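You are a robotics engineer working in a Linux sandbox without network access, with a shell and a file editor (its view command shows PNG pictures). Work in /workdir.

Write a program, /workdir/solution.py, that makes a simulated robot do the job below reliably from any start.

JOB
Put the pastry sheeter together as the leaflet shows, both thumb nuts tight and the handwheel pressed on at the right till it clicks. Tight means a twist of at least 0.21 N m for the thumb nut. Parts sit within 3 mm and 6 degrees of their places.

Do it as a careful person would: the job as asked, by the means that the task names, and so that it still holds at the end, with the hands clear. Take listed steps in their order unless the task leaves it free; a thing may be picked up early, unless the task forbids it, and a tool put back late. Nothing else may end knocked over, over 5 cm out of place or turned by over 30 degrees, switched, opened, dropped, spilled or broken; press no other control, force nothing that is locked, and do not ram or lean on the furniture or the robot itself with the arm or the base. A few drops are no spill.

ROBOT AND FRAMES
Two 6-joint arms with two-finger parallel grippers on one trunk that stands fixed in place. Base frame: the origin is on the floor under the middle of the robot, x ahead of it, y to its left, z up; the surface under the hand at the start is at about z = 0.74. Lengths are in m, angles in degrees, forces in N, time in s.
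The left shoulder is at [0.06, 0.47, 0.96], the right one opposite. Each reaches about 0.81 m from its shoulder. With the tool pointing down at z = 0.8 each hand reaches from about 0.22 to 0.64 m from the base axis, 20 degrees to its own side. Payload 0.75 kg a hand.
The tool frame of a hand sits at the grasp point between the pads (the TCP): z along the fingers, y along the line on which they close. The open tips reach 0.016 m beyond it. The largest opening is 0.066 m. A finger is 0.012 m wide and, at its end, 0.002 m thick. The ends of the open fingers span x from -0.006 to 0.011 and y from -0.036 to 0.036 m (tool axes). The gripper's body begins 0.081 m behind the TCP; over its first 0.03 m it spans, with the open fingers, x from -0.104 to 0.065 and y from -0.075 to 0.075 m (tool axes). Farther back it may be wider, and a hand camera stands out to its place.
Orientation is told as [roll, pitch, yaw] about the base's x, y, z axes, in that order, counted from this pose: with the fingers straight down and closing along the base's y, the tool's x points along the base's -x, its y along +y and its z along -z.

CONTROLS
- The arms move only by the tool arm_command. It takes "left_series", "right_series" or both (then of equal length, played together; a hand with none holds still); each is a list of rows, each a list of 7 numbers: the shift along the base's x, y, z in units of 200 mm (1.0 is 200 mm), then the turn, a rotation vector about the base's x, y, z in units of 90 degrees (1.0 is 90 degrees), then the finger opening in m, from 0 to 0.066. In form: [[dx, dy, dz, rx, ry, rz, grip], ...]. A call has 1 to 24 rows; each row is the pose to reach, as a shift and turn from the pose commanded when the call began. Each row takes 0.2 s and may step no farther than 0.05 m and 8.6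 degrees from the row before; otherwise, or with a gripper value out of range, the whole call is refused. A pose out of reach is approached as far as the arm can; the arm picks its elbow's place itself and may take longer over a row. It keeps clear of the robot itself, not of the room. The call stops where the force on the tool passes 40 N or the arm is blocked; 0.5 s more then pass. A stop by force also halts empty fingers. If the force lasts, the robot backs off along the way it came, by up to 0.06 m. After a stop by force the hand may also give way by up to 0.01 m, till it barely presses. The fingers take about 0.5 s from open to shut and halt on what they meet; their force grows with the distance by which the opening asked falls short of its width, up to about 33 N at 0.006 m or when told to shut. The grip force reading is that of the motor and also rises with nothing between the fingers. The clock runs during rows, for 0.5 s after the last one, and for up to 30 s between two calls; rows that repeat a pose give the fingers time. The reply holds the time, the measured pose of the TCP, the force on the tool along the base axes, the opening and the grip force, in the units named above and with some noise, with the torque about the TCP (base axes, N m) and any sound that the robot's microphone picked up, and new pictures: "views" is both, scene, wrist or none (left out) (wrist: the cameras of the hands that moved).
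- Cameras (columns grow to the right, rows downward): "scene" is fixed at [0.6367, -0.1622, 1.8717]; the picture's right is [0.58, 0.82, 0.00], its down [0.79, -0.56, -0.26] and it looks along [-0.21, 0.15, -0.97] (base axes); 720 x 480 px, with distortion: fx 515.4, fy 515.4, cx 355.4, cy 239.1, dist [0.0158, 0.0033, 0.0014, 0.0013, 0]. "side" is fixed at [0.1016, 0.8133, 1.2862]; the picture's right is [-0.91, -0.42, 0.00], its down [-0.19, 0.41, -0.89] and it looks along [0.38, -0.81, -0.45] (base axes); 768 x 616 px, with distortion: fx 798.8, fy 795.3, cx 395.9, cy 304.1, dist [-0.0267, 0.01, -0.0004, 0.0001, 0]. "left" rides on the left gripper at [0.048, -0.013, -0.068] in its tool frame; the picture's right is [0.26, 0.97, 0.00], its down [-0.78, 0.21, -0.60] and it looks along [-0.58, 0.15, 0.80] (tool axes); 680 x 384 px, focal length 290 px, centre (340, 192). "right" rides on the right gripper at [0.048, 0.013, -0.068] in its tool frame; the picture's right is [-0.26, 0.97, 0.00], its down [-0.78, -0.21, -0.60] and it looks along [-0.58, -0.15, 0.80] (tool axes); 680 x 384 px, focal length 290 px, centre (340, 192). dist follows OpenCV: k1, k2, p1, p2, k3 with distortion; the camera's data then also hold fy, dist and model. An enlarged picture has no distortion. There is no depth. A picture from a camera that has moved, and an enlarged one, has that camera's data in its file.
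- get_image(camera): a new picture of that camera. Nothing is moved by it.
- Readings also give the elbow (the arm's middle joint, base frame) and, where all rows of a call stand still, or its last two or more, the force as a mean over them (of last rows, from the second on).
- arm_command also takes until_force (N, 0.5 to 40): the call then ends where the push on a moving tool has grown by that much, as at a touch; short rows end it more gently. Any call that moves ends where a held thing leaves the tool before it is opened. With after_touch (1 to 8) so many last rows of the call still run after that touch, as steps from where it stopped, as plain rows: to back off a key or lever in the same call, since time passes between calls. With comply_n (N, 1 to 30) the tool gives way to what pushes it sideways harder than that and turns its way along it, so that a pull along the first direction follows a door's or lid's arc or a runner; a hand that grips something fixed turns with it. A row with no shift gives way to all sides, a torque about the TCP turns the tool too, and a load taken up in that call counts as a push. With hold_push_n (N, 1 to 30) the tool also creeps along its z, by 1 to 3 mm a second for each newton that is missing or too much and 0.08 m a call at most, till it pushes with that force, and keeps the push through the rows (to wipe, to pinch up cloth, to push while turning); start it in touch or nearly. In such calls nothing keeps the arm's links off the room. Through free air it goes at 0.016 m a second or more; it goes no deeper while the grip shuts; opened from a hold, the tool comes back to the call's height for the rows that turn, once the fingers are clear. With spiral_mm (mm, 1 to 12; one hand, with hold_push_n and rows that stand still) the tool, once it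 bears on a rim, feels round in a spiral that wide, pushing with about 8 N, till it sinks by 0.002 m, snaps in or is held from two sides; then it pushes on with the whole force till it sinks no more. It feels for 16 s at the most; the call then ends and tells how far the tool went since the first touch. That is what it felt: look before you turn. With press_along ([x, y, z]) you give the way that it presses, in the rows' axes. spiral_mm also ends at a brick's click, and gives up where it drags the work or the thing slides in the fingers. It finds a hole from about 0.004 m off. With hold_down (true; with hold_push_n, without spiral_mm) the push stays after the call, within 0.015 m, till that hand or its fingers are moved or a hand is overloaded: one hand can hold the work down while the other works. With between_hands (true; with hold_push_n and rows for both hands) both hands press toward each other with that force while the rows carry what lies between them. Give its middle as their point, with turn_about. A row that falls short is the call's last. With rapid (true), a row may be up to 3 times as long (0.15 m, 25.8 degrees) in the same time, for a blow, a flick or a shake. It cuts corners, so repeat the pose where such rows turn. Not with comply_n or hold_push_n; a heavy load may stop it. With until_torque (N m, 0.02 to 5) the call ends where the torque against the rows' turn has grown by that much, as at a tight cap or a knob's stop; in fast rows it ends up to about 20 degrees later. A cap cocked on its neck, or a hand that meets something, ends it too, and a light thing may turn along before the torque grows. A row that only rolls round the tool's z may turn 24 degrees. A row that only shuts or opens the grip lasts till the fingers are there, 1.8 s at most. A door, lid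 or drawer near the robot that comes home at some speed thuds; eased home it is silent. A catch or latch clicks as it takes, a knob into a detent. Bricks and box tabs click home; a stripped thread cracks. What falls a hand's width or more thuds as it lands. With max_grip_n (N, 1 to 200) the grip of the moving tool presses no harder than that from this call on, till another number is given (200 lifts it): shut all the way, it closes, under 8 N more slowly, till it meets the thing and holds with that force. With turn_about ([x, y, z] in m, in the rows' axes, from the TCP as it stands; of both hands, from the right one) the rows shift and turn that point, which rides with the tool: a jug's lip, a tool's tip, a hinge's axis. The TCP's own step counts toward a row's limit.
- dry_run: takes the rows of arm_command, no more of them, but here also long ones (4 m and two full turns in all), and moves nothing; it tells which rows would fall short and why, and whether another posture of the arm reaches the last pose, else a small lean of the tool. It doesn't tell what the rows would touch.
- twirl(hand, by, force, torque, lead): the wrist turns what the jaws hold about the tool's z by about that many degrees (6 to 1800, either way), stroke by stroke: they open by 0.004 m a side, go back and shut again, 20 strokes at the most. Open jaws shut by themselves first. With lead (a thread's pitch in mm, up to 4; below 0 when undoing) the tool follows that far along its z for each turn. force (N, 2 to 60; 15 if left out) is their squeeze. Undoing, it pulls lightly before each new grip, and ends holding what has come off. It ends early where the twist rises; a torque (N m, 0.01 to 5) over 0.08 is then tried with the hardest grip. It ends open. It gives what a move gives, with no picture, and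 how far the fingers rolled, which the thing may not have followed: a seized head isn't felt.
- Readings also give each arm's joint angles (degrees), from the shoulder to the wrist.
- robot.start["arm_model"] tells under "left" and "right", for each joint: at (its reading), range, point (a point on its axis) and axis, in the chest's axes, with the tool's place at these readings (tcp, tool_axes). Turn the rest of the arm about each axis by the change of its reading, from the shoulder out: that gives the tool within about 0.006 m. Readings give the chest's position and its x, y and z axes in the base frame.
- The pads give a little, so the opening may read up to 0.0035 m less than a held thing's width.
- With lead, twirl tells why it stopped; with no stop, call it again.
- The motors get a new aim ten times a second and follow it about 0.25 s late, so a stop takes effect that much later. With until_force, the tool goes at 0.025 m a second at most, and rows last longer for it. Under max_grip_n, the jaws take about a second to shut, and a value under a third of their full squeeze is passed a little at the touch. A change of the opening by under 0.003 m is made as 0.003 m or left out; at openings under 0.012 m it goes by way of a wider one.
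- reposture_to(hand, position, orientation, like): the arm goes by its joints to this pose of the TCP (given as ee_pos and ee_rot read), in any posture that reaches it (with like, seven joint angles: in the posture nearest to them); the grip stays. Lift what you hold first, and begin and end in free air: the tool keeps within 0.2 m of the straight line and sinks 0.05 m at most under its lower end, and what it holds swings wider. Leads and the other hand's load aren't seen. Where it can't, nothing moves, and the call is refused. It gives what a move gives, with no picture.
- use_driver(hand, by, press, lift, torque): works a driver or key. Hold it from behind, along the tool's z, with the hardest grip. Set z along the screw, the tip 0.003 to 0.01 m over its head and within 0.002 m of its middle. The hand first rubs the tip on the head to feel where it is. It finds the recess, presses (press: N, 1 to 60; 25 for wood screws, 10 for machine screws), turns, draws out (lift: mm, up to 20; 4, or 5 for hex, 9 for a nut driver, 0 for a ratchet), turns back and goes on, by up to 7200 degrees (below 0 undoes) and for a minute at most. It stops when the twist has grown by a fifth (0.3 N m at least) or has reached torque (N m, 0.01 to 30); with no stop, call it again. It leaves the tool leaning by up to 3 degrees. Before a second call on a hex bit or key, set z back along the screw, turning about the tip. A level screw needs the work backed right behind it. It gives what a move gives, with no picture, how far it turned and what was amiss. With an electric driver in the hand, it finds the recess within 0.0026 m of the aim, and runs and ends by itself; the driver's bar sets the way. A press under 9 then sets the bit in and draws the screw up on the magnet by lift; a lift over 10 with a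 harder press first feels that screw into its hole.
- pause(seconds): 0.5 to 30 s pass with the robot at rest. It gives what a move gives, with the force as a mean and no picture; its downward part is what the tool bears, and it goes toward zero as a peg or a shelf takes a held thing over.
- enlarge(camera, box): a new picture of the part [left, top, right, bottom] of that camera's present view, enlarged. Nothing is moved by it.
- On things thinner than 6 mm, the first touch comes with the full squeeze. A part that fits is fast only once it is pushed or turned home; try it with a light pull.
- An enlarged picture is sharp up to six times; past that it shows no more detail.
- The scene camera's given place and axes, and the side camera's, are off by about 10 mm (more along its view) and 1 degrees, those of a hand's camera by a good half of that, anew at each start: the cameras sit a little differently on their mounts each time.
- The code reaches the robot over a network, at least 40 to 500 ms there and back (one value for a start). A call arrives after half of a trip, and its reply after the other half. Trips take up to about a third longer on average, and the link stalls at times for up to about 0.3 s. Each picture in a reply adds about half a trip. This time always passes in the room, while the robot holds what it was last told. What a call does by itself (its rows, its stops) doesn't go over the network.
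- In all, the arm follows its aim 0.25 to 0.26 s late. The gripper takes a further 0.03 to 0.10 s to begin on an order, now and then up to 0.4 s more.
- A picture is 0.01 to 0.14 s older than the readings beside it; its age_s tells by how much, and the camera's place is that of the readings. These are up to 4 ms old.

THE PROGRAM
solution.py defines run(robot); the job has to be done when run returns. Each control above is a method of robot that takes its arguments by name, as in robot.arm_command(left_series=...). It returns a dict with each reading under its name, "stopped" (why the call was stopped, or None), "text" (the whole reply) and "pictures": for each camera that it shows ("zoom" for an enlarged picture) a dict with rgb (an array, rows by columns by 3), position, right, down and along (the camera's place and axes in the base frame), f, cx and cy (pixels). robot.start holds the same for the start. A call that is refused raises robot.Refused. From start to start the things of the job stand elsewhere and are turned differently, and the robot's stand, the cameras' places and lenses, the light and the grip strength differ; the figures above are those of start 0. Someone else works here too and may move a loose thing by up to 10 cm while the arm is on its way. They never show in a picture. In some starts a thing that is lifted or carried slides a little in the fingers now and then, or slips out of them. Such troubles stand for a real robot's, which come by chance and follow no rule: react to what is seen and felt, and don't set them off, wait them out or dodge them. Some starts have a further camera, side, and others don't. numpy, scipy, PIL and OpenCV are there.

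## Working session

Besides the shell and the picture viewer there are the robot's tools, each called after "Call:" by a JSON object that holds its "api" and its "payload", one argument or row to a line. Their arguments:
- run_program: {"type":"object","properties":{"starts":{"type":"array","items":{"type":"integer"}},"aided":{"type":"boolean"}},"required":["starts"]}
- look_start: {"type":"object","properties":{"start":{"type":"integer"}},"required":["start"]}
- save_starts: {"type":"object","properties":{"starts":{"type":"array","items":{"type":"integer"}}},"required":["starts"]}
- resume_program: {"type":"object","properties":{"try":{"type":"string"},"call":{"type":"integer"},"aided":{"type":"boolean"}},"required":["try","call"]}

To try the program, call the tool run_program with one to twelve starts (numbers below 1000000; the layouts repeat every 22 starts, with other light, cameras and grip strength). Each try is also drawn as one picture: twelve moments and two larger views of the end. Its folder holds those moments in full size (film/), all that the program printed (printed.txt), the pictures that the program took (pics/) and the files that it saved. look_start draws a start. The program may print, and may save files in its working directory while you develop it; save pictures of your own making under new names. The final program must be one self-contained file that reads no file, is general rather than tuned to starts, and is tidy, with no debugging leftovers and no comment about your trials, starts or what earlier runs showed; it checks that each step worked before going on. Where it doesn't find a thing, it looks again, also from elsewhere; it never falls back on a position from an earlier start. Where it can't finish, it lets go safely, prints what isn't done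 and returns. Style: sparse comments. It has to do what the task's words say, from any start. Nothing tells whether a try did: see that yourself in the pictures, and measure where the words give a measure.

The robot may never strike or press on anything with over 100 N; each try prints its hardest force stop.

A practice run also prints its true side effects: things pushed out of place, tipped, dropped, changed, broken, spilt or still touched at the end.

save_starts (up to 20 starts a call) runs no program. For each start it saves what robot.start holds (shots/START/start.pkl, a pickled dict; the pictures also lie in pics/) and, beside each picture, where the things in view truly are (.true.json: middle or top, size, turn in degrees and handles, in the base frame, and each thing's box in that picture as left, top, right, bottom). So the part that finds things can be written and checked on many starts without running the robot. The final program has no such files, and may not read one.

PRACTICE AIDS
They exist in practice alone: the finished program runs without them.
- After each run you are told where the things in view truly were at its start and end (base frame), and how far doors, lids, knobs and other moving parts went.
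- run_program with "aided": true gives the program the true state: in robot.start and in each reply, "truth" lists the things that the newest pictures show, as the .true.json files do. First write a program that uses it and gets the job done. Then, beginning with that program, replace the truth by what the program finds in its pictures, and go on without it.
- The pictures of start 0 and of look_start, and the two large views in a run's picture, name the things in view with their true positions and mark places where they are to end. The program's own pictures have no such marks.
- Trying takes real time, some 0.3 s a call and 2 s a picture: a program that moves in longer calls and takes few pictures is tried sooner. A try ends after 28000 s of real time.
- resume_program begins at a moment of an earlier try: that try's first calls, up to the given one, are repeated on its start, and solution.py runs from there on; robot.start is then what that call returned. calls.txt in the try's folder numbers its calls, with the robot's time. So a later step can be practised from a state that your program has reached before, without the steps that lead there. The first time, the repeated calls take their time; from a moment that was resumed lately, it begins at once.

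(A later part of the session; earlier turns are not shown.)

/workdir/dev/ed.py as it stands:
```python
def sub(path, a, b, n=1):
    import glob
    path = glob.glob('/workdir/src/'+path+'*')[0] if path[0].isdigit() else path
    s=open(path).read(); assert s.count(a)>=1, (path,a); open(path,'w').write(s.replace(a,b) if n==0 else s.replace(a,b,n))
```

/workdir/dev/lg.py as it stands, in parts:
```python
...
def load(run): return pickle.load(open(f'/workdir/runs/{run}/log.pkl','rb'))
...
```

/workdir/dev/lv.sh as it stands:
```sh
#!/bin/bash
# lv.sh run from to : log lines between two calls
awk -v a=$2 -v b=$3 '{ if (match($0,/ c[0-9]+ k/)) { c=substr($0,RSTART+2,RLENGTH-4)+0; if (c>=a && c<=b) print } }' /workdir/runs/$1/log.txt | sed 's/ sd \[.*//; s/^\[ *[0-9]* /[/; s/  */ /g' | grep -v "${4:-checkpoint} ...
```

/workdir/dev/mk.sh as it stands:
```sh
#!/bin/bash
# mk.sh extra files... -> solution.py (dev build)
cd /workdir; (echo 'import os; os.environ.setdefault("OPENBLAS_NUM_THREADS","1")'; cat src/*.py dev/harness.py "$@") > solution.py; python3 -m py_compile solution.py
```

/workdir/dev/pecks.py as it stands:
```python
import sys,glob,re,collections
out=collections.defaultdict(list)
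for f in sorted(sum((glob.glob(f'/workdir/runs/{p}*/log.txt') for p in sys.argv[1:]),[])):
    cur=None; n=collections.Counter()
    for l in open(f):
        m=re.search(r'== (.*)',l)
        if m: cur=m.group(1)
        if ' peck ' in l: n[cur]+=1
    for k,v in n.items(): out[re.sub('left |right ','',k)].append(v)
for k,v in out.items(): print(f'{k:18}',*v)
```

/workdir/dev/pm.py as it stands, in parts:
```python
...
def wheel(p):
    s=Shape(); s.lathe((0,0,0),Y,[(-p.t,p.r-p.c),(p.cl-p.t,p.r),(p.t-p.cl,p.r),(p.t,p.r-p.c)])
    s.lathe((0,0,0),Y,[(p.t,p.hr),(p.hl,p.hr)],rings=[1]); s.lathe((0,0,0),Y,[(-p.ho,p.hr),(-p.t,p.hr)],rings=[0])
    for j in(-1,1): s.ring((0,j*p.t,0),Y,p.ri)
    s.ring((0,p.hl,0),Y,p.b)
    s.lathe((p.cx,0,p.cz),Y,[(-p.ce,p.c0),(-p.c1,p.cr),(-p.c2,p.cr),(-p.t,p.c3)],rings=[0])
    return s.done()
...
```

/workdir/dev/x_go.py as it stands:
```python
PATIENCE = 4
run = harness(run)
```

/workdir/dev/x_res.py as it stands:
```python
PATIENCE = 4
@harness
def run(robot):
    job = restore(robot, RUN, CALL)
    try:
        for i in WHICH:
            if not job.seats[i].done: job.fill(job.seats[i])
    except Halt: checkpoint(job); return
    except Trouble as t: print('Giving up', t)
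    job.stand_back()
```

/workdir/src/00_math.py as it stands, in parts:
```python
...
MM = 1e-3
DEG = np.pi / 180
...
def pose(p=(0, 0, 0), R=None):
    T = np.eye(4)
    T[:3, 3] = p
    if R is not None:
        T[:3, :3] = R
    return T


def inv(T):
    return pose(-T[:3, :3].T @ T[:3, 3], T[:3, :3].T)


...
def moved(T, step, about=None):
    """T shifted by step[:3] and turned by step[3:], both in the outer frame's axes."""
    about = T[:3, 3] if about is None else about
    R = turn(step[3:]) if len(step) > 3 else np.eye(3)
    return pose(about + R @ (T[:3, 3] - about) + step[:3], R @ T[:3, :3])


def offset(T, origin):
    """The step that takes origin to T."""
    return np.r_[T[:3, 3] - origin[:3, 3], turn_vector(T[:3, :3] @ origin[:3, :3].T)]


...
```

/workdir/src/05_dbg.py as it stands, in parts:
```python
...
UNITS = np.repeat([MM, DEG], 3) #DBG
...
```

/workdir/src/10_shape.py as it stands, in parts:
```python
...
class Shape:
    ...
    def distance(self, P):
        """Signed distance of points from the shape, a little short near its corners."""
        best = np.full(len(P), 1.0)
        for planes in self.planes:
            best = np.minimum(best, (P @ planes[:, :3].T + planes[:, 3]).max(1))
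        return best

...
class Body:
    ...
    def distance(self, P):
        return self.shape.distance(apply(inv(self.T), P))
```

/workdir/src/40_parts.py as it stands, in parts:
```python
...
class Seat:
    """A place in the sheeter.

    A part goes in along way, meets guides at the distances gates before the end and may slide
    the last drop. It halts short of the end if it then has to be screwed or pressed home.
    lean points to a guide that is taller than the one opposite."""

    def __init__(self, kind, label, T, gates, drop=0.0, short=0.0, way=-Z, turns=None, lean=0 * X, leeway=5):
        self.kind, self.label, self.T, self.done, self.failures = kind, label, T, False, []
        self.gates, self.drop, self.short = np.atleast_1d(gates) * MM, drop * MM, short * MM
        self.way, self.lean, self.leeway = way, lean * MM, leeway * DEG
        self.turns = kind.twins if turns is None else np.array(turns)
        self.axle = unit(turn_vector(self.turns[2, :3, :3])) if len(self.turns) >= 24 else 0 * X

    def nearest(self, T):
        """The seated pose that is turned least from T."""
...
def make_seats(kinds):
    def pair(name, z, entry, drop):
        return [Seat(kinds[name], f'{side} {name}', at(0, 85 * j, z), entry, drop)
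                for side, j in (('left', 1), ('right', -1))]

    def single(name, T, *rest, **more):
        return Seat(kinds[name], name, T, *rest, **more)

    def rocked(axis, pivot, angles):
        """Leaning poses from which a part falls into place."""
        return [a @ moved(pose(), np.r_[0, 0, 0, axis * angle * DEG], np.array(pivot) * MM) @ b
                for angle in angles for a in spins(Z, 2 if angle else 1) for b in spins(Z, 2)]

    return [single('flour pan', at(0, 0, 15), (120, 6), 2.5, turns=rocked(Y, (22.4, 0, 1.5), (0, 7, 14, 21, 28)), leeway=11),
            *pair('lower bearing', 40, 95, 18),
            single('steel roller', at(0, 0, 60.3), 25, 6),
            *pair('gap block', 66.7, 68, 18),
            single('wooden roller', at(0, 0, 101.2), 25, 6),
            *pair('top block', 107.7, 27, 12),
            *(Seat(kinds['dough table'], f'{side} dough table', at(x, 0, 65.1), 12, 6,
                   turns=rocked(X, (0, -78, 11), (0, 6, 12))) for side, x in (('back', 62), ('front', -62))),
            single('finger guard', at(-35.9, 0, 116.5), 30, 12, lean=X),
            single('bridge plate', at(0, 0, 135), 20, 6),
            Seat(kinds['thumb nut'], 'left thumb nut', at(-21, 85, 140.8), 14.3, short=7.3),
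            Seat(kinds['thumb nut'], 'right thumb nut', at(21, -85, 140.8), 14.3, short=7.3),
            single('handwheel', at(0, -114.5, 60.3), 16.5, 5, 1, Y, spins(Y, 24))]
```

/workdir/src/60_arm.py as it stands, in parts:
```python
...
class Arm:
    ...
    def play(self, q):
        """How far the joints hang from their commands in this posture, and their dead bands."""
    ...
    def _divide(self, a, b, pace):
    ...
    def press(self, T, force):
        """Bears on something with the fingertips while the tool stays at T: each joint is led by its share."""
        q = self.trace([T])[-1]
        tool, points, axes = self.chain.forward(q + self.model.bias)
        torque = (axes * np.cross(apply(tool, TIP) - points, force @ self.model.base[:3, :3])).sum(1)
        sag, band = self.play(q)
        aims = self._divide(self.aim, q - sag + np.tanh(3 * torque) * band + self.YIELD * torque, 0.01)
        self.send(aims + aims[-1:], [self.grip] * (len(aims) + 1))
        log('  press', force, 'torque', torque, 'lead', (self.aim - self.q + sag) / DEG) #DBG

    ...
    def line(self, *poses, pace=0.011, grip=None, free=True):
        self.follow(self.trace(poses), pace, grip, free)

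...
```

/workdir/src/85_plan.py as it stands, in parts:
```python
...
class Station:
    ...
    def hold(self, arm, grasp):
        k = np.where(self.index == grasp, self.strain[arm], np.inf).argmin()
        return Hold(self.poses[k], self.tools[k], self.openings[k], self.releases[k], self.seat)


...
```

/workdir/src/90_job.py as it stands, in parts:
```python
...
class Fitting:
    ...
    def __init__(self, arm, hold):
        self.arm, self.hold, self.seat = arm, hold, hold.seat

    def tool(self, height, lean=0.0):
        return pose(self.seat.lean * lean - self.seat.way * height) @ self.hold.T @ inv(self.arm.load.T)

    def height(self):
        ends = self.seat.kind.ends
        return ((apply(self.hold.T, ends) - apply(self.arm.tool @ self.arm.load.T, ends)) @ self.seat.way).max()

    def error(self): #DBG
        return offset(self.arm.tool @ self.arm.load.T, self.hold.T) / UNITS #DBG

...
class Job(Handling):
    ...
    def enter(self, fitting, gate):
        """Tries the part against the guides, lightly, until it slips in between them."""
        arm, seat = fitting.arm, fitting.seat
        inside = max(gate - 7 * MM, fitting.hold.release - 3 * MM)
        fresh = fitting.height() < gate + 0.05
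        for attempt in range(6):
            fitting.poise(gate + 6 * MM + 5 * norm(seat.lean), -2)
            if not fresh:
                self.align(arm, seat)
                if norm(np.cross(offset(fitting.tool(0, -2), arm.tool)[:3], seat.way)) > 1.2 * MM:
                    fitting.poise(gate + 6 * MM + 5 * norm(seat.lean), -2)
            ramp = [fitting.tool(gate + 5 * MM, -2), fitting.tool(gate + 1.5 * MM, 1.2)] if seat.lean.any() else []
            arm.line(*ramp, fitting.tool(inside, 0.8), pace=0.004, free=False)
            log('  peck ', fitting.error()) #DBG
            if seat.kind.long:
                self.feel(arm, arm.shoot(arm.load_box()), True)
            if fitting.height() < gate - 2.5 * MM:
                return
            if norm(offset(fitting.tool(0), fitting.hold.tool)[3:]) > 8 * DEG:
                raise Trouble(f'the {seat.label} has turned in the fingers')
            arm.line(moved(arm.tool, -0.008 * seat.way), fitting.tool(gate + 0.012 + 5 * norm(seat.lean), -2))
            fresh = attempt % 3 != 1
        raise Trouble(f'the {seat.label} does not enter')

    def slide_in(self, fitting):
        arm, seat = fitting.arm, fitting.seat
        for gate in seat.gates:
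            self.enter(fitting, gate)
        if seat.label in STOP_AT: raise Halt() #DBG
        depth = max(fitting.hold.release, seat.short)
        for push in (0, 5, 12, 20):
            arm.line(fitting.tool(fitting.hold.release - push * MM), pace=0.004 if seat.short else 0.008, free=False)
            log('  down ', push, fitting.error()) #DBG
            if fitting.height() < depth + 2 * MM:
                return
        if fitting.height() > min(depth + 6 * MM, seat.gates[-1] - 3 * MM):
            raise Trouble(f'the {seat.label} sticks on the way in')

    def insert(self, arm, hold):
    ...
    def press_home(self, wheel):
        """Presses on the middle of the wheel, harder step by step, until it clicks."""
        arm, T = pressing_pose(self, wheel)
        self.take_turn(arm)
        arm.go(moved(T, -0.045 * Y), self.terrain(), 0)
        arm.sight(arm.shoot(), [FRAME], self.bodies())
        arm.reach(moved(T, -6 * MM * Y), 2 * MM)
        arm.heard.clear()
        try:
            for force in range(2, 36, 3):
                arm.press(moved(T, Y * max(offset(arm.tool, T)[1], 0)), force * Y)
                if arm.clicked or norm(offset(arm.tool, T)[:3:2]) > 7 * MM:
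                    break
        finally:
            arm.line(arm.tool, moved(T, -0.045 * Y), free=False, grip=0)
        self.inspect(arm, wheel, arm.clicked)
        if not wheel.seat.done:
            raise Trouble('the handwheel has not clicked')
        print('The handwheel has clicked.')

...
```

```bash
cd /workdir && cp -r src src_bak_ctx_0235 && cat dev/ed.py && python3 - <<'EOF'
import sys
sys.path.insert(0,'dev'); from ed import sub
sub('60', """        sag, band = self.play(q)
        aims = self._divide(self.aim, q - sag + np.tanh(3 * torque) * band + self.YIELD * torque, 0.01)
""", """        aims = self._divide(self.aim, q - self.play(q)[0] + self.YIELD * torque, 0.01)
""")
sub('60', """'lead', (self.aim - self.q + sag) / DEG) #DBG""", """'lead', (self.aim - self.q + self.play(q)[0]) / DEG, 'off', offset(self.tool, T) / UNITS) #DBG""")
sub('90', """        try:
            for force in range(2, 36, 3):
""", """        try:
            arm.line(moved(T, (wheel.seat.distance(wheel.T) - wheel.seat.short) * Y), pace=0.004, free=False)
            for force in range(3, 37, 3):
""")
EOF
cat > dev/x_par.py <<'EOF'
RUN='030_start52'; CALL=894; WHICH=[15]
EOF
dev/mk.sh dev/x_par.py dev/x_res.py; cat runs/030_start52/calls.txt | sed -n 893,897p | cut -c1-200
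```

```text
def sub(path, a, b, n=1):
    import glob
    path = glob.glob('/workdir/src/'+path+'*')[0] if path[0].isdigit() else path
    s=open(path).read(); assert s.count(a)>=1, (path,a); open(path,'w').write(s.replace(a,b) if n==0 else s.replace(a,b,n))
893 1760.3 s get_image
894 1760.4 s enlarge
895 1766.2 s arm_command
896 1769.8 s arm_command
897 1769.9 s get_image
```

```bash
cd /workdir && for r in runs/030_start42 runs/030_start52 runs/028_start28; do tail -1 $r/log.txt; tail -1 $r/calls.txt; awk '{print $4}' $r/calls.txt | sort | uniq -c; done; grep -n '==' runs/030_start42/log.txt | cut -c1-70 | head -50; nproc; free -m
```

```text
[3562 c1002 k288] END cpu 145 rss 328
1002 1906.5 s arm_command
    643 arm_command
    174 enlarge
    175 get_image
     10 reposture_to
[3099 c950 k262] END cpu 218 rss 371
950 1828.3 s arm_command
    584 arm_command
    172 enlarge
    169 get_image
     25 reposture_to
[2672 c696 k189] END cpu 99 rss 254
696 1411.2 s reposture_to
    463 arm_command
     96 enlarge
    125 get_image
     12 reposture_to
39:[ 160 c87 k37] == flour pan
65:[ 247 c123 k52] == left lower bearing
76:[ 297 c143 k55] == left lower bearing
87:[ 342 c161 k58] == left lower bearing
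104:[ 395 c185 k64] == right lower bearing
123:[ 452 c211 k72] == steel roller
136:[ 510 c236 k76] == steel roller
146:[ 565 c255 k79] == steel roller
152:[ 579 c260 k80] == steel roller
176:[ 652 c295 k97] == left gap block
192:[ 705 c318 k103] == right gap block
208:[ 762 c340 k109] == wooden roller
218:[ 836 c360 k112] == wooden roller
236:[ 907 c388 k123] == left top block
252:[ 954 c412 k129] == right top block
263:[1007 c435 k132] == right top block
280:[1064 c459 k138] == back dough table
301:[1150 c490 k149] == front dough table
324:[1252 c532 k164] == finger guard
357:[1380 c577 k187] == finger guard
375:[1432 c602 k200] == finger guard
408:[1578 c658 k224] == finger guard
423:[1637 c680 k235] == bridge plate
433:[1673 c698 k238] == bridge plate
450:[1741 c729 k248] == left thumb nut
470:[1817 c762 k257] == left thumb nut
478:[2433 c815 k260] == right thumb nut
511:[2550 c861 k269] == right thumb nut
522:[2595 c877 k274] == right thumb nut
530:[3432 c960 k277] == handwheel
547:[3498 c984 k283] == handwheel
2
               total        used        free      shared  buff/cache   available
Mem:            3984         329        3441          13         445        3655
Swap:              0           0           0
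```

```bash
cd /workdir && for r in runs/028_start*; do echo $r $(stat -c '%y' $r/log.txt | cut -c12-19) $(tail -1 $r/log.txt | cut -c1-50); done; ls runs/028_start28 | head -30; ps aux --sort=-%cpu | head -5
```

```text
runs/028_start23 00:10:48 [ 446 c152 k54] END cpu 50 rss 338
runs/028_start25 00:12:21 [ 552 c201 k66] END cpu 38 rss 274
runs/028_start26 00:43:45 [2437 c563 k161] END cpu 100 rss 270
runs/028_start28 00:47:40 [2672 c696 k189] END cpu 99 rss 254
runs/028_start30 00:05:58 [ 169 c70 k31] END cpu 21 rss 245
runs/028_start31 00:08:31 [ 306 c125 k45] END cpu 30 rss 284
runs/028_start33 00:14:22 [ 645 c279 k97] END cpu 50 rss 255
runs/028_start37 00:11:45 [ 503 c191 k64] END cpu 52 rss 268
runs/028_start38 00:31:53 [1710 c574 k166] END cpu 86 rss 335
runs/028_start43 00:13:22 [ 585 c235 k83] END cpu 51 rss 285
calls.txt
ck_121.pkl
ck_142.pkl
ck_160.pkl
ck_186.pkl
ck_207.pkl
ck_228.pkl
ck_259.pkl
ck_292.pkl
ck_315.pkl
ck_337.pkl
ck_357.pkl
ck_388.pkl
ck_409.pkl
ck_432.pkl
ck_449.pkl
ck_480.pkl
ck_518.pkl
ck_576.pkl
ck_604.pkl
ck_661.pkl
ck_680.pkl
ck_694.pkl
ck_70.pkl
ck_98.pkl
film
film.png
keep
log.txt
moves.pkl
USER       PID %CPU %MEM    VSZ   RSS TTY      STAT START   TIME COMMAND
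root      2194  0.3  0.0      0     0 ?        I    Jan03   0:31 [kdamond.0]
root         1  0.3  0.3  65992 13864 ?        S<Ll Jan03   1:03 /process_api --firecracker-init --addr 0.0.0.0:2024 --max-ws-buffer-size 32768 --block-local-connections --log-vsock-port 5002 --control-vsock-port 5001 --listen-vsock-port 2024 --tcp-readiness-only --auth-required
root      4362  0.0  0.0      0     0 ?        I    01:44   0:00 [kworker/0:2-cgroup_pidlist_destroy]
```

```bash
cd /workdir && grep -n -A4 'def unit' src/00_math.py && grep -n -A10 'def moved' src/00_math.py && dev/lv.sh 030_start42 532 680 'zzzz' 150 | cut -c1-150 | head -110
```

```text
22:def unit(v):
23-    v = np.asarray(v, float)
24-    return v / np.maximum(norm(v, axis=-1, keepdims=True), 1e-12)
25-
26-
51:def moved(T, step, about=None):
52-    """T shifted by step[:3] and turned by step[3:], both in the outer frame's axes."""
53-    about = T[:3, 3] if about is None else about
54-    R = turn(step[3:]) if len(step) > 3 else np.eye(3)
55-    return pose(about + R @ (T[:3, 3] - about) + step[:3], R @ T[:3, :3])
56-
57-
58-def offset(T, origin):
59-    """The step that takes origin to T."""
60-    return np.r_[T[:3, 3] - origin[:3, 3], turn_vector(T[:3, :3] @ origin[:3, :3].T)]
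61-
[c532 k162] sight right wrong 0.5 score 0.87 n 326 [-0.01 0.07 0.21 -0.05 0.03 -0.03]
[c532 k163] inspect front dough table 0.84 n 858 [ 0.03 0.76 0.07 -0.05 -0.03 0.33]
[c532 k164] checkpoint 532
[c532 k164] == finger guard
[c532 k164] plan finger guard: right g29 w3 cost 1.9 via 0 [0.0, 1.1] tilt [2, 0] open 16 rel 1 
[c534 k164] recheck finger guard 0.75 0.75 n 177 p=[-169.9 0.6 22.1] r=[-0.3 0.3 -0.1] by [-0.11 0.92 -0.25]
[c536 k165] at grasp [ 0.14 -0.22 1.84 0.25 0.12 -0.33]
[c537 k165] shut 2.0 of 3.1 force 32.5 [ 0.15 -0.23 1.44 0.26 0.11 -0.23]
[c539 k165] feel 0.85 n 94 scale 1 [-0.04 -0.09 -1. 0.04 -0.23 -0.04]
[c539 k166] plan finger guard: right g30 w3 cost 1.1 via 0 [1.1] tilt [0] open 16 rel 1 
[c541 k166] sight right wrong 0.5 score 0.76 n 156 [-0.36 0.1 0.34 -0.1 -0.06 -0.06]
[c542 k167] feel 0.74 n 96 scale 0.4 [ 0.18 1.74 0.49 -0.82 0.09 -1.42]
[c543 k169] above [-2.23 -0.25 43.5 0.03 -0.06 0.24]
[c544 k169] peck [ 0.63 2.12 27.4 0.61 -0.19 -0.03]
[c546 k169] feel 0.68 n 80 scale 0.4 [-0.31 0.64 -1.17 -2.13 -1.37 0.26]
[c548 k171] above [-2.01 0.32 41.88 0.27 0.03 -0.19]
[c549 k171] peck [-0.89 2.47 27.29 0.46 0. -0.02]
[c551 k171] feel 0.65 n 99 scale 0.4 [-0.27 0.03 -1.21 -1.32 -1.28 0.39]
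[c553 k173] above [-1.61 0.11 41.5 0.07 -0.08 0.05]
[c554 k173] sight right wrong 0.5 score 0.78 n 174 [-0.4 0.18 0.28 -0.14 -0.09 0. ]
[c555 k174] feel 0.68 n 104 scale 0.4 [-0.14 -0.04 -1.21 -0.37 -1.81 0.03]
[c556 k176] peck [ 0.97 3.24 36.32 0.91 -0.78 0.36]
[c558 k176] feel 0.70 n 91 scale 0.4 [ 0.75 0.08 1.91 -0.52 2.37 -0.04]
[c560 k178] above [-1.77 0.37 40.76 -0.02 0.07 0.1 ]
[c561 k178] peck [ 0.71 2.72 36.3 0.99 -0.85 0.3 ]
[c563 k178] feel 0.81 n 100 scale 0.4 [-0.41 -1.02 0.91 3.66 0.78 -0.39]
[c565 k180] above [-2.46 0.05 40.26 0.09 -0.05 0.08]
[c566 k180] peck [ 0.52 1.95 27.43 0.48 -0.07 -0.04]
[c568 k180] feel 0.77 n 60 scale 0.4 [-0.27 -0.22 -0.59 0.5 -0.92 0.18]
[c570 k182] above [-2.21 0.24 40.16 0.21 0.03 0.09]
[c571 k182] sight right wrong 0.5 score 0.76 n 172 [-0.51 0.07 0.37 -0.17 -0.09 0.01]
[c572 k183] feel 0.65 n 74 scale 8 [-0.38 0.42 -0.84 -0.63 -1.15 -0.29]
[c573 k185] peck [ 0.19 1.54 26.94 0.38 -0.16 0.04]
[c575 k185] feel 0.65 n 77 scale 0.4 [-0.45 0.32 -1.47 -2.14 -1.74 0.28]
[c577 k187] TROUBLE the finger guard does not enter
[c577 k187] checkpoint 577
[c577 k187] == finger guard
[c579 k187] feel 0.68 n 77 scale 0.4 [ 0.21 0.24 -0.59 -0.97 -1.04 0.05]
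[c579 k189] plan finger guard: right g30 w3 cost 4.6 via 0 [4.6] tilt [8] open 16 rel 1 
[c582 k189] sight right wrong 0.5 score 0.69 n 146 [-0.17 -0.11 0.08 -0.05 0.01 0.01]
[c584 k190] sight right wrong 0.5 score 0.73 n 284 [ 0.15 0.39 -0.26 -0.12 -0.03 -0.06]
[c587 k191] feel 0.70 n 79 scale 0.4 [ 0.18 0.42 1.02 -0.5 1.24 -0.26]
[c588 k193] above [-2.3 0.83 42.27 0.02 0.02 -0.02]
[c589 k193] above [-2.06 0.35 40.38 0.02 0.01 -0.04]
[c590 k193] peck [ 0.84 1.29 35.01 0.5 -0.91 -0.06]
[c592 k193] feel 0.67 n 99 scale 0.4 [ 0.2 -0.38 0.31 -0.87 0.26 0.55]
[c594 k195] above [-1.4 0.33 41.84 -0.06 0.03 -0.13]
[c595 k195] peck [ 0.95 1.96 33.9 0.55 -0.79 0.21]
[c597 k195] feel 0.68 n 107 scale 0.4 [ 0.97 0.48 2.23 -1.06 2.84 -0.17]
[c599 k197] above [-2.76 0.11 41.38 0.25 -0.09 -0.02]
[c600 k197] sight right wrong 0.5 score 0.75 n 161 [-0.32 0.13 0.24 -0.15 -0.07 0.04]
[c601 k198] feel 0.74 n 78 scale 0.4 [-0.9 -1.8 -0.72 5.4 -1.43 -0.07]
[c602 k200] TROUBLE the finger guard has shifted in the fingers
[c602 k200] checkpoint 602
[c602 k200] == finger guard
[c605 k200] feel 0.72 n 75 scale 0.4 [-0.35 0.35 -0.77 -0.44 -1.1 -0.24]
[c605 k202] plan finger guard: right g30 w3 cost 8.6 via 0 [8.6] tilt [5] open 16 rel 1 
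[c609 k202] sight right wrong 0.5 score 0.66 n 116 [-0.16 0.1 0.05 0.04 -0.02 0.09]
[c612 k203] sight right wrong 0.5 score 0.78 n 460 [-0.03 0.38 0.11 -0.02 0. -0.04]
[c615 k204] feel 0.75 n 65 scale 0.4 [-0.17 -1.34 -0.48 1.9 0.1 0.8 ]
[c616 k206] above [-2.04 -0.3 41.98 0.06 -0.17 0.15]
[c617 k206] peck [ 0.93 1.26 29.77 0.36 -0.27 0.02]
[c620 k206] feel 0.79 n 69 scale 0.4 [-0.03 -0.31 0.02 0.23 -0.11 0.11]
[c622 k208] above [-2.34 0.11 40.95 0.14 -0.22 -0. ]
[c623 k208] above [-2.31 -0.03 40.08 -0.16 0.27 0.07]
[c624 k208] peck [ 0.44 1.48 29.19 0.45 -0.12 -0.2 ]
[c627 k208] feel 0.69 n 87 scale 0.4 [ 0.17 -0.02 0.77 0.15 1.08 0.08]
[c629 k210] above [-2.33 0.19 41.9 0.01 0.11 -0.04]
[c630 k210] sight right wrong 0.5 score 0.66 n 160 [-0.45 -0.08 0.27 0.01 -0.07 -0.03]
[c631 k211] feel 0.64 n 149 scale 0.4 [-1.03 0.12 -1.71 -0.52 -2.17 -0.19]
[c632 k213] peck [ 1.05 2.83 32.58 0.91 -0.24 -0.14]
[c635 k213] feel 0.70 n 89 scale 0.4 [ 1.11 -0.21 1.34 0.46 2.27 0.42]
[c637 k215] above [-2.08 0.84 40.34 -0.04 -0.01 0.15]
[c638 k215] above [-2.46 -1.47 40.32 -0.45 0.38 -0.1 ]
[c639 k215] above [-2.9 -0.57 40.02 -0.35 0.28 0.08]
[c640 k215] peck [ 1.99 2.61 34.07 0.99 -0.79 0.07]
[c643 k215] feel 0.77 n 79 scale 0.4 [-0.19 0.02 -1.17 0.27 -1.16 -0.17]
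[c645 k217] above [-2.12 0.38 39.82 -0.01 0.18 -0.19]
[c646 k217] peck [ 2.1 2.51 34.2 1.02 -0.8 -0.1 ]
[c649 k217] feel 0.77 n 70 scale 0.4 [ 0.3 0.03 0.21 -0.15 0.02 0.02]
[c651 k219] above [-2.08 0.35 41.12 0.02 0.03 0.1 ]
[c652 k219] sight right wrong 0.5 score 0.73 n 152 [-0.29 -0.15 0.16 0.05 -0.1 0.05]
[c653 k220] feel 0.73 n 59 scale 0.4 [-0.38 0.27 -1.49 -0.48 -1.31 -0.19]
[c654 k222] peck [ 0.9 1.87 30.54 0.57 -0.15 0.05]
[c656 k222] feel 0.67 n 51 scale 0.4 [-0.23 -0.24 -0.37 0.39 -0.35 0.2 ]
[c658 k224] TROUBLE the finger guard does not enter
[c658 k224] checkpoint 658
[c658 k224] == finger guard
[c661 k224] feel 0.81 n 72 scale 0.4 [ 0.25 0.19 0.4 -0.44 0.47 -0.17]
[c661 k226] plan finger guard: right g30 w3 cost 12.1 via 0 [12.1] tilt [5] open 16 rel 1 
[c665 k226] sight right wrong 0.5 score 0.71 n 158 [-0.71 -0.02 0. -0.02 -0.16 -0.12]
[c666 k227] feel 0.70 n 43 scale 0.4 [-0.51 0.29 0.16 -0.09 0.2 -0.19]
[c667 k229] above [-1.91 0.12 41.55 0.03 -0.26 -0.09]
[c668 k229] above [-2.31 0.2 40.68 -0.06 0.23 -0.03]
[c669 k229] peck [ 0.12 0.19 22.54 0.02 -0.1 -0.07]
[c671 k229] feel 0.75 n 35 scale 0.4 [ 0. 0.33 0. -0.21 -0.03 -0.27]
[c672 k231] down 0 [ 0.03 0.47 2.16 -0.09 -0.11 0.02]
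[c676 k231] sight right wrong 0.5 score 0.72 n 223 [-0.53 -0.26 0.26 -0.02 -0.1 0. ]
[c676 k232] inspect finger guard 0.83 n 139 [ 0.13 -0.46 -0.89 0.32 -0.07 -0.05]
[c680 k233] sight right wrong 0.5 score 0.77 n 565 [-0.29 -0.17 0.14 -0.02 -0.11 -0.05]
[c680 k234] inspect finger guard 0.90 n 426 [ 0.18 -0.99 0.04 0.03 -0.45 -0.03]
[c680 k235] checkpoint 680
[c680 k235] == bridge plate
[c680 k235] plan bridge plate: left g6 w14 cost 7.8 via 1 [0.0, 0.0, 0.5, 0.2] tilt [15, 15] open 27 rel 0 p=[-155. 180. 0.] r=[0. 0. 0.]
```

```bash
cd /workdir && python3 dev/pecks.py 030 | cut -c1-170; python3 dev/pecks.py 028 | cut -c1-170; grep -h 'peck\|==' runs/030_start52/log.txt | cut -c1-90 | head -70
```

```text
flour pan          2 5
lower bearing      1 1 1 1
steel roller       1 1
gap block          1 1 2 1
wooden roller      1 1
top block          1 1 1 1
back dough table   1 2
front dough table  2 1
finger guard       15 1
bridge plate       1 1
thumb nut          1 7 6 1
handwheel          1 1
flour pan          3 2 2 2 2 4 2 5
lower bearing      1 1 1 1 1 1 1 1 1 1 1 1
steel roller       1 1 1 1
gap block          1 1 1 1 1 1 1 1
wooden roller      1 3 1 1
top block          1 1 1 1 1 1
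back dough table   1 1 20
front dough table  1 2
finger guard       1 1
bridge plate       1 2
thumb nut          1 6 1
handwheel          1
[ 124 c69 k31] == flour pan
[ 168 c86 k36]   peck  [ -0.23  -0.68 112.03  -0.06   0.     0.19]
[ 178 c94 k41]   peck  [ 2.   -1.02 -0.2  -0.19 -0.41 -0.15]
[ 201 c110 k49] == flour pan
[ 233 c118 k51] == flour pan
[ 273 c127 k53] == flour pan
[ 304 c135 k55] == flour pan
[ 370 c159 k63]   peck  [  0.26  -0.49 111.26  -0.2    0.08  -0.15]
[ 380 c167 k68]   peck  [ 1.74  1.5   2.68  0.36 -0.59 -0.05]
[ 388 c173 k70]   peck  [-0.67 -1.06 -0.01 -0.05  0.06  0.13]
[ 399 c182 k74] == left lower bearing
[ 468 c208 k78] == left lower bearing
[ 501 c225 k82]   peck  [ 0.32 -0.1  87.34  0.03 -0.21 -0.3 ]
[ 517 c231 k84] == right lower bearing
[ 551 c249 k88]   peck  [-0.12 -0.1  86.56 -0.   -0.22  0.18]
[ 572 c259 k92] == steel roller
[ 613 c279 k100]   peck  [-0.44 -1.06 17.96 -0.17 -0.23 -0.17]
[ 627 c287 k104] == left gap block
[ 664 c305 k108]   peck  [ 2.6  -2.64 68.05 -0.2  -1.08 -0.31]
[ 674 c310 k108]   peck  [ 0.41 -0.6  61.69 -0.02 -0.08 -0.21]
[ 685 c316 k110] == right gap block
[ 733 c335 k113] == right gap block
[ 777 c353 k117]   peck  [ 0.65 -0.11 61.93  0.1  -0.29  0.01]
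[ 791 c359 k119] == wooden roller
[ 835 c374 k124]   peck  [ 0.62  0.01 17.51 -0.21 -0.2  -0.24]
[ 855 c385 k130] == left top block
[ 894 c402 k134]   peck  [ 0.35 -0.   19.87 -0.13 -0.21  0.12]
[ 906 c408 k136] == right top block
[ 944 c425 k140]   peck  [ 0.59 -0.14 20.06  0.11 -0.09 -0.12]
[ 956 c431 k142] == back dough table
[ 989 c446 k147]   peck  [ 1.23  0.42 11.01  0.32 -0.25  0.03]
[1000 c452 k149]   peck  [-0.51 -0.2   3.33 -0.22  0.3   0.32]
[1024 c462 k153] == front dough table
[1035 c465 k154] == front dough table
[1099 c497 k165]   peck  [ 0.17  0.42  6.32  0.21 -0.21 -0.08]
[1114 c506 k169] == finger guard
[1151 c521 k174]   peck  [ 0.3  -0.01 20.19  0.08  0.   -0.26]
[1166 c531 k180] == bridge plate
[1204 c553 k186]   peck  [ 0.75  0.36 11.92 -0.04 -0.18  0.03]
[1217 c561 k190] == left thumb nut
[1250 c575 k192] == left thumb nut
[1296 c596 k198] == left thumb nut
[1340 c612 k202] == left thumb nut
[1393 c635 k207]   peck  [ 0.47  0.95 13.81  0.44 -0.63  0.18]
[1403 c638 k207]   peck  [ 1.94  1.38 14.44  0.65 -0.56  0.11]
[1413 c643 k209]   peck  [ 1.3   1.75 13.38  0.35 -0.55  0.  ]
[1424 c648 k209]   peck  [ 2.48  0.94 13.23  0.27 -0.47 -0.29]
[1433 c651 k209]   peck  [ 1.73  0.86 12.19  0.35 -0.56  0.09]
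[1443 c656 k211]   peck  [ 0.18  0.48  9.54  0.01 -0.08 -0.23]
[1458 c662 k213] == left thumb nut
[2063 c722 k218] == right thumb nut
[2123 c748 k222] == right thumb nut
[2157 c763 k225] == right thumb nut
[2225 c793 k231] == right thumb nut
[2270 c814 k236]   peck  [-0.   -0.36  8.84  0.03 -0.03  0.11]
[2285 c820 k238] == right thumb nut
[2805 c874 k241] == handwheel
[2852 c888 k245]   peck  [  1.16 -11.37   0.01   0.11  -0.63  -0.4 ]
[2878 c894 k247] == handwheel
[2947 c907 k250] == handwheel
[2981 c917 k253] == handwheel
[3010 c926 k256] == handwheel
[3045 c937 k259] == handwheel
```

```bash
cd /workdir && python3 - <<'EOF'
import sys
sys.path.insert(0,'dev'); from ed import sub
sub('90', """        self.arm, self.hold, self.seat = arm, hold, hold.seat

    def tool(self, height, lean=0.0):
        return pose(self.seat.lean * lean - self.seat.way * height) @ self.hold.T @ inv(self.arm.load.T)
""", """        self.arm, self.hold, self.seat, self.bias = arm, hold, hold.seat, np.zeros(3)

    def tool(self, height, lean=0.0):
        return pose(self.bias + self.seat.lean * lean - self.seat.way * height) @ self.hold.T @ inv(self.arm.load.T)
""")
sub('90', """    def error(self): #DBG""", """    def aim_off(self):
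        \"\"\"Shifts the aim against the way that the part has strayed from the seat's axis.\"\"\"
        stray = offset(self.arm.tool @ self.arm.load.T, self.hold.T)[:3]
        self.bias = np.clip(-0.5 * stray, -1.2 * MM, 1.2 * MM) * ((self.seat.way == 0) & (self.seat.lean == 0))

    def error(self): #DBG""")
sub('90', """            ramp = [fitting.tool(gate + 5 * MM, -2), fitting.tool(gate + 1.5 * MM, 1.2)] if seat.lean.any() else []
            arm.line(*ramp,""", """            ramp = []
            if seat.lean.any():
                arm.line(fitting.tool(gate + 3.5 * MM, -2), pace=0.004, free=False)
                ramp = [fitting.tool(gate + 1.5 * MM, 1.2)]
            arm.line(*ramp,""")
sub('90', """            if fitting.height() < gate - 2.5 * MM:
                return
""", """            if fitting.height() < gate - 2.5 * MM:
                fitting.bias = np.zeros(3)
                return
            fitting.aim_off()
""")
sub('90', """        depth = max(fitting.hold.release, seat.short)
        for push in (0, 5, 12, 20):
            arm.line(fitting.tool(fitting.hold.release - push * MM), pace""", """        depth, aim = max(fitting.hold.release, seat.short), min(fitting.hold.release, fitting.height())
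        fitting.bias = seat.snug * np.sign((fitting.hold.T[:3, 2] * X).round(2))
        for push in (0, 5, 12, 20):
            arm.line(fitting.tool(aim - push * MM), pace""")
sub('40', """    lean points to a guide that is taller than the one opposite.\"\"\"

    def __init__(self, kind, label, T, gates, drop=0.0, short=0.0, way=-Z, turns=None, lean=0 * X, leeway=5):""",
"""    lean points to a guide that is taller than the one opposite. A part that goes in tilted is
    pushed by snug towards its low side.\"\"\"

    def __init__(self, kind, label, T, gates, drop=0.0, short=0.0, way=-Z, turns=None, lean=0 * X, leeway=5, snug=0.0):""")
sub('40', "self.way, self.lean, self.leeway = way, lean * MM, leeway * DEG", "self.way, self.lean, self.leeway, self.snug = way, lean * MM, leeway * DEG, snug * MM")
sub('40', "(0, 7, 14, 21, 28)), leeway=11),", "(0, 7, 14, 21, 28)),\n                   leeway=11, snug=2),")
EOF
dev/mk.sh dev/x_go.py
```

```text
(no output)
```

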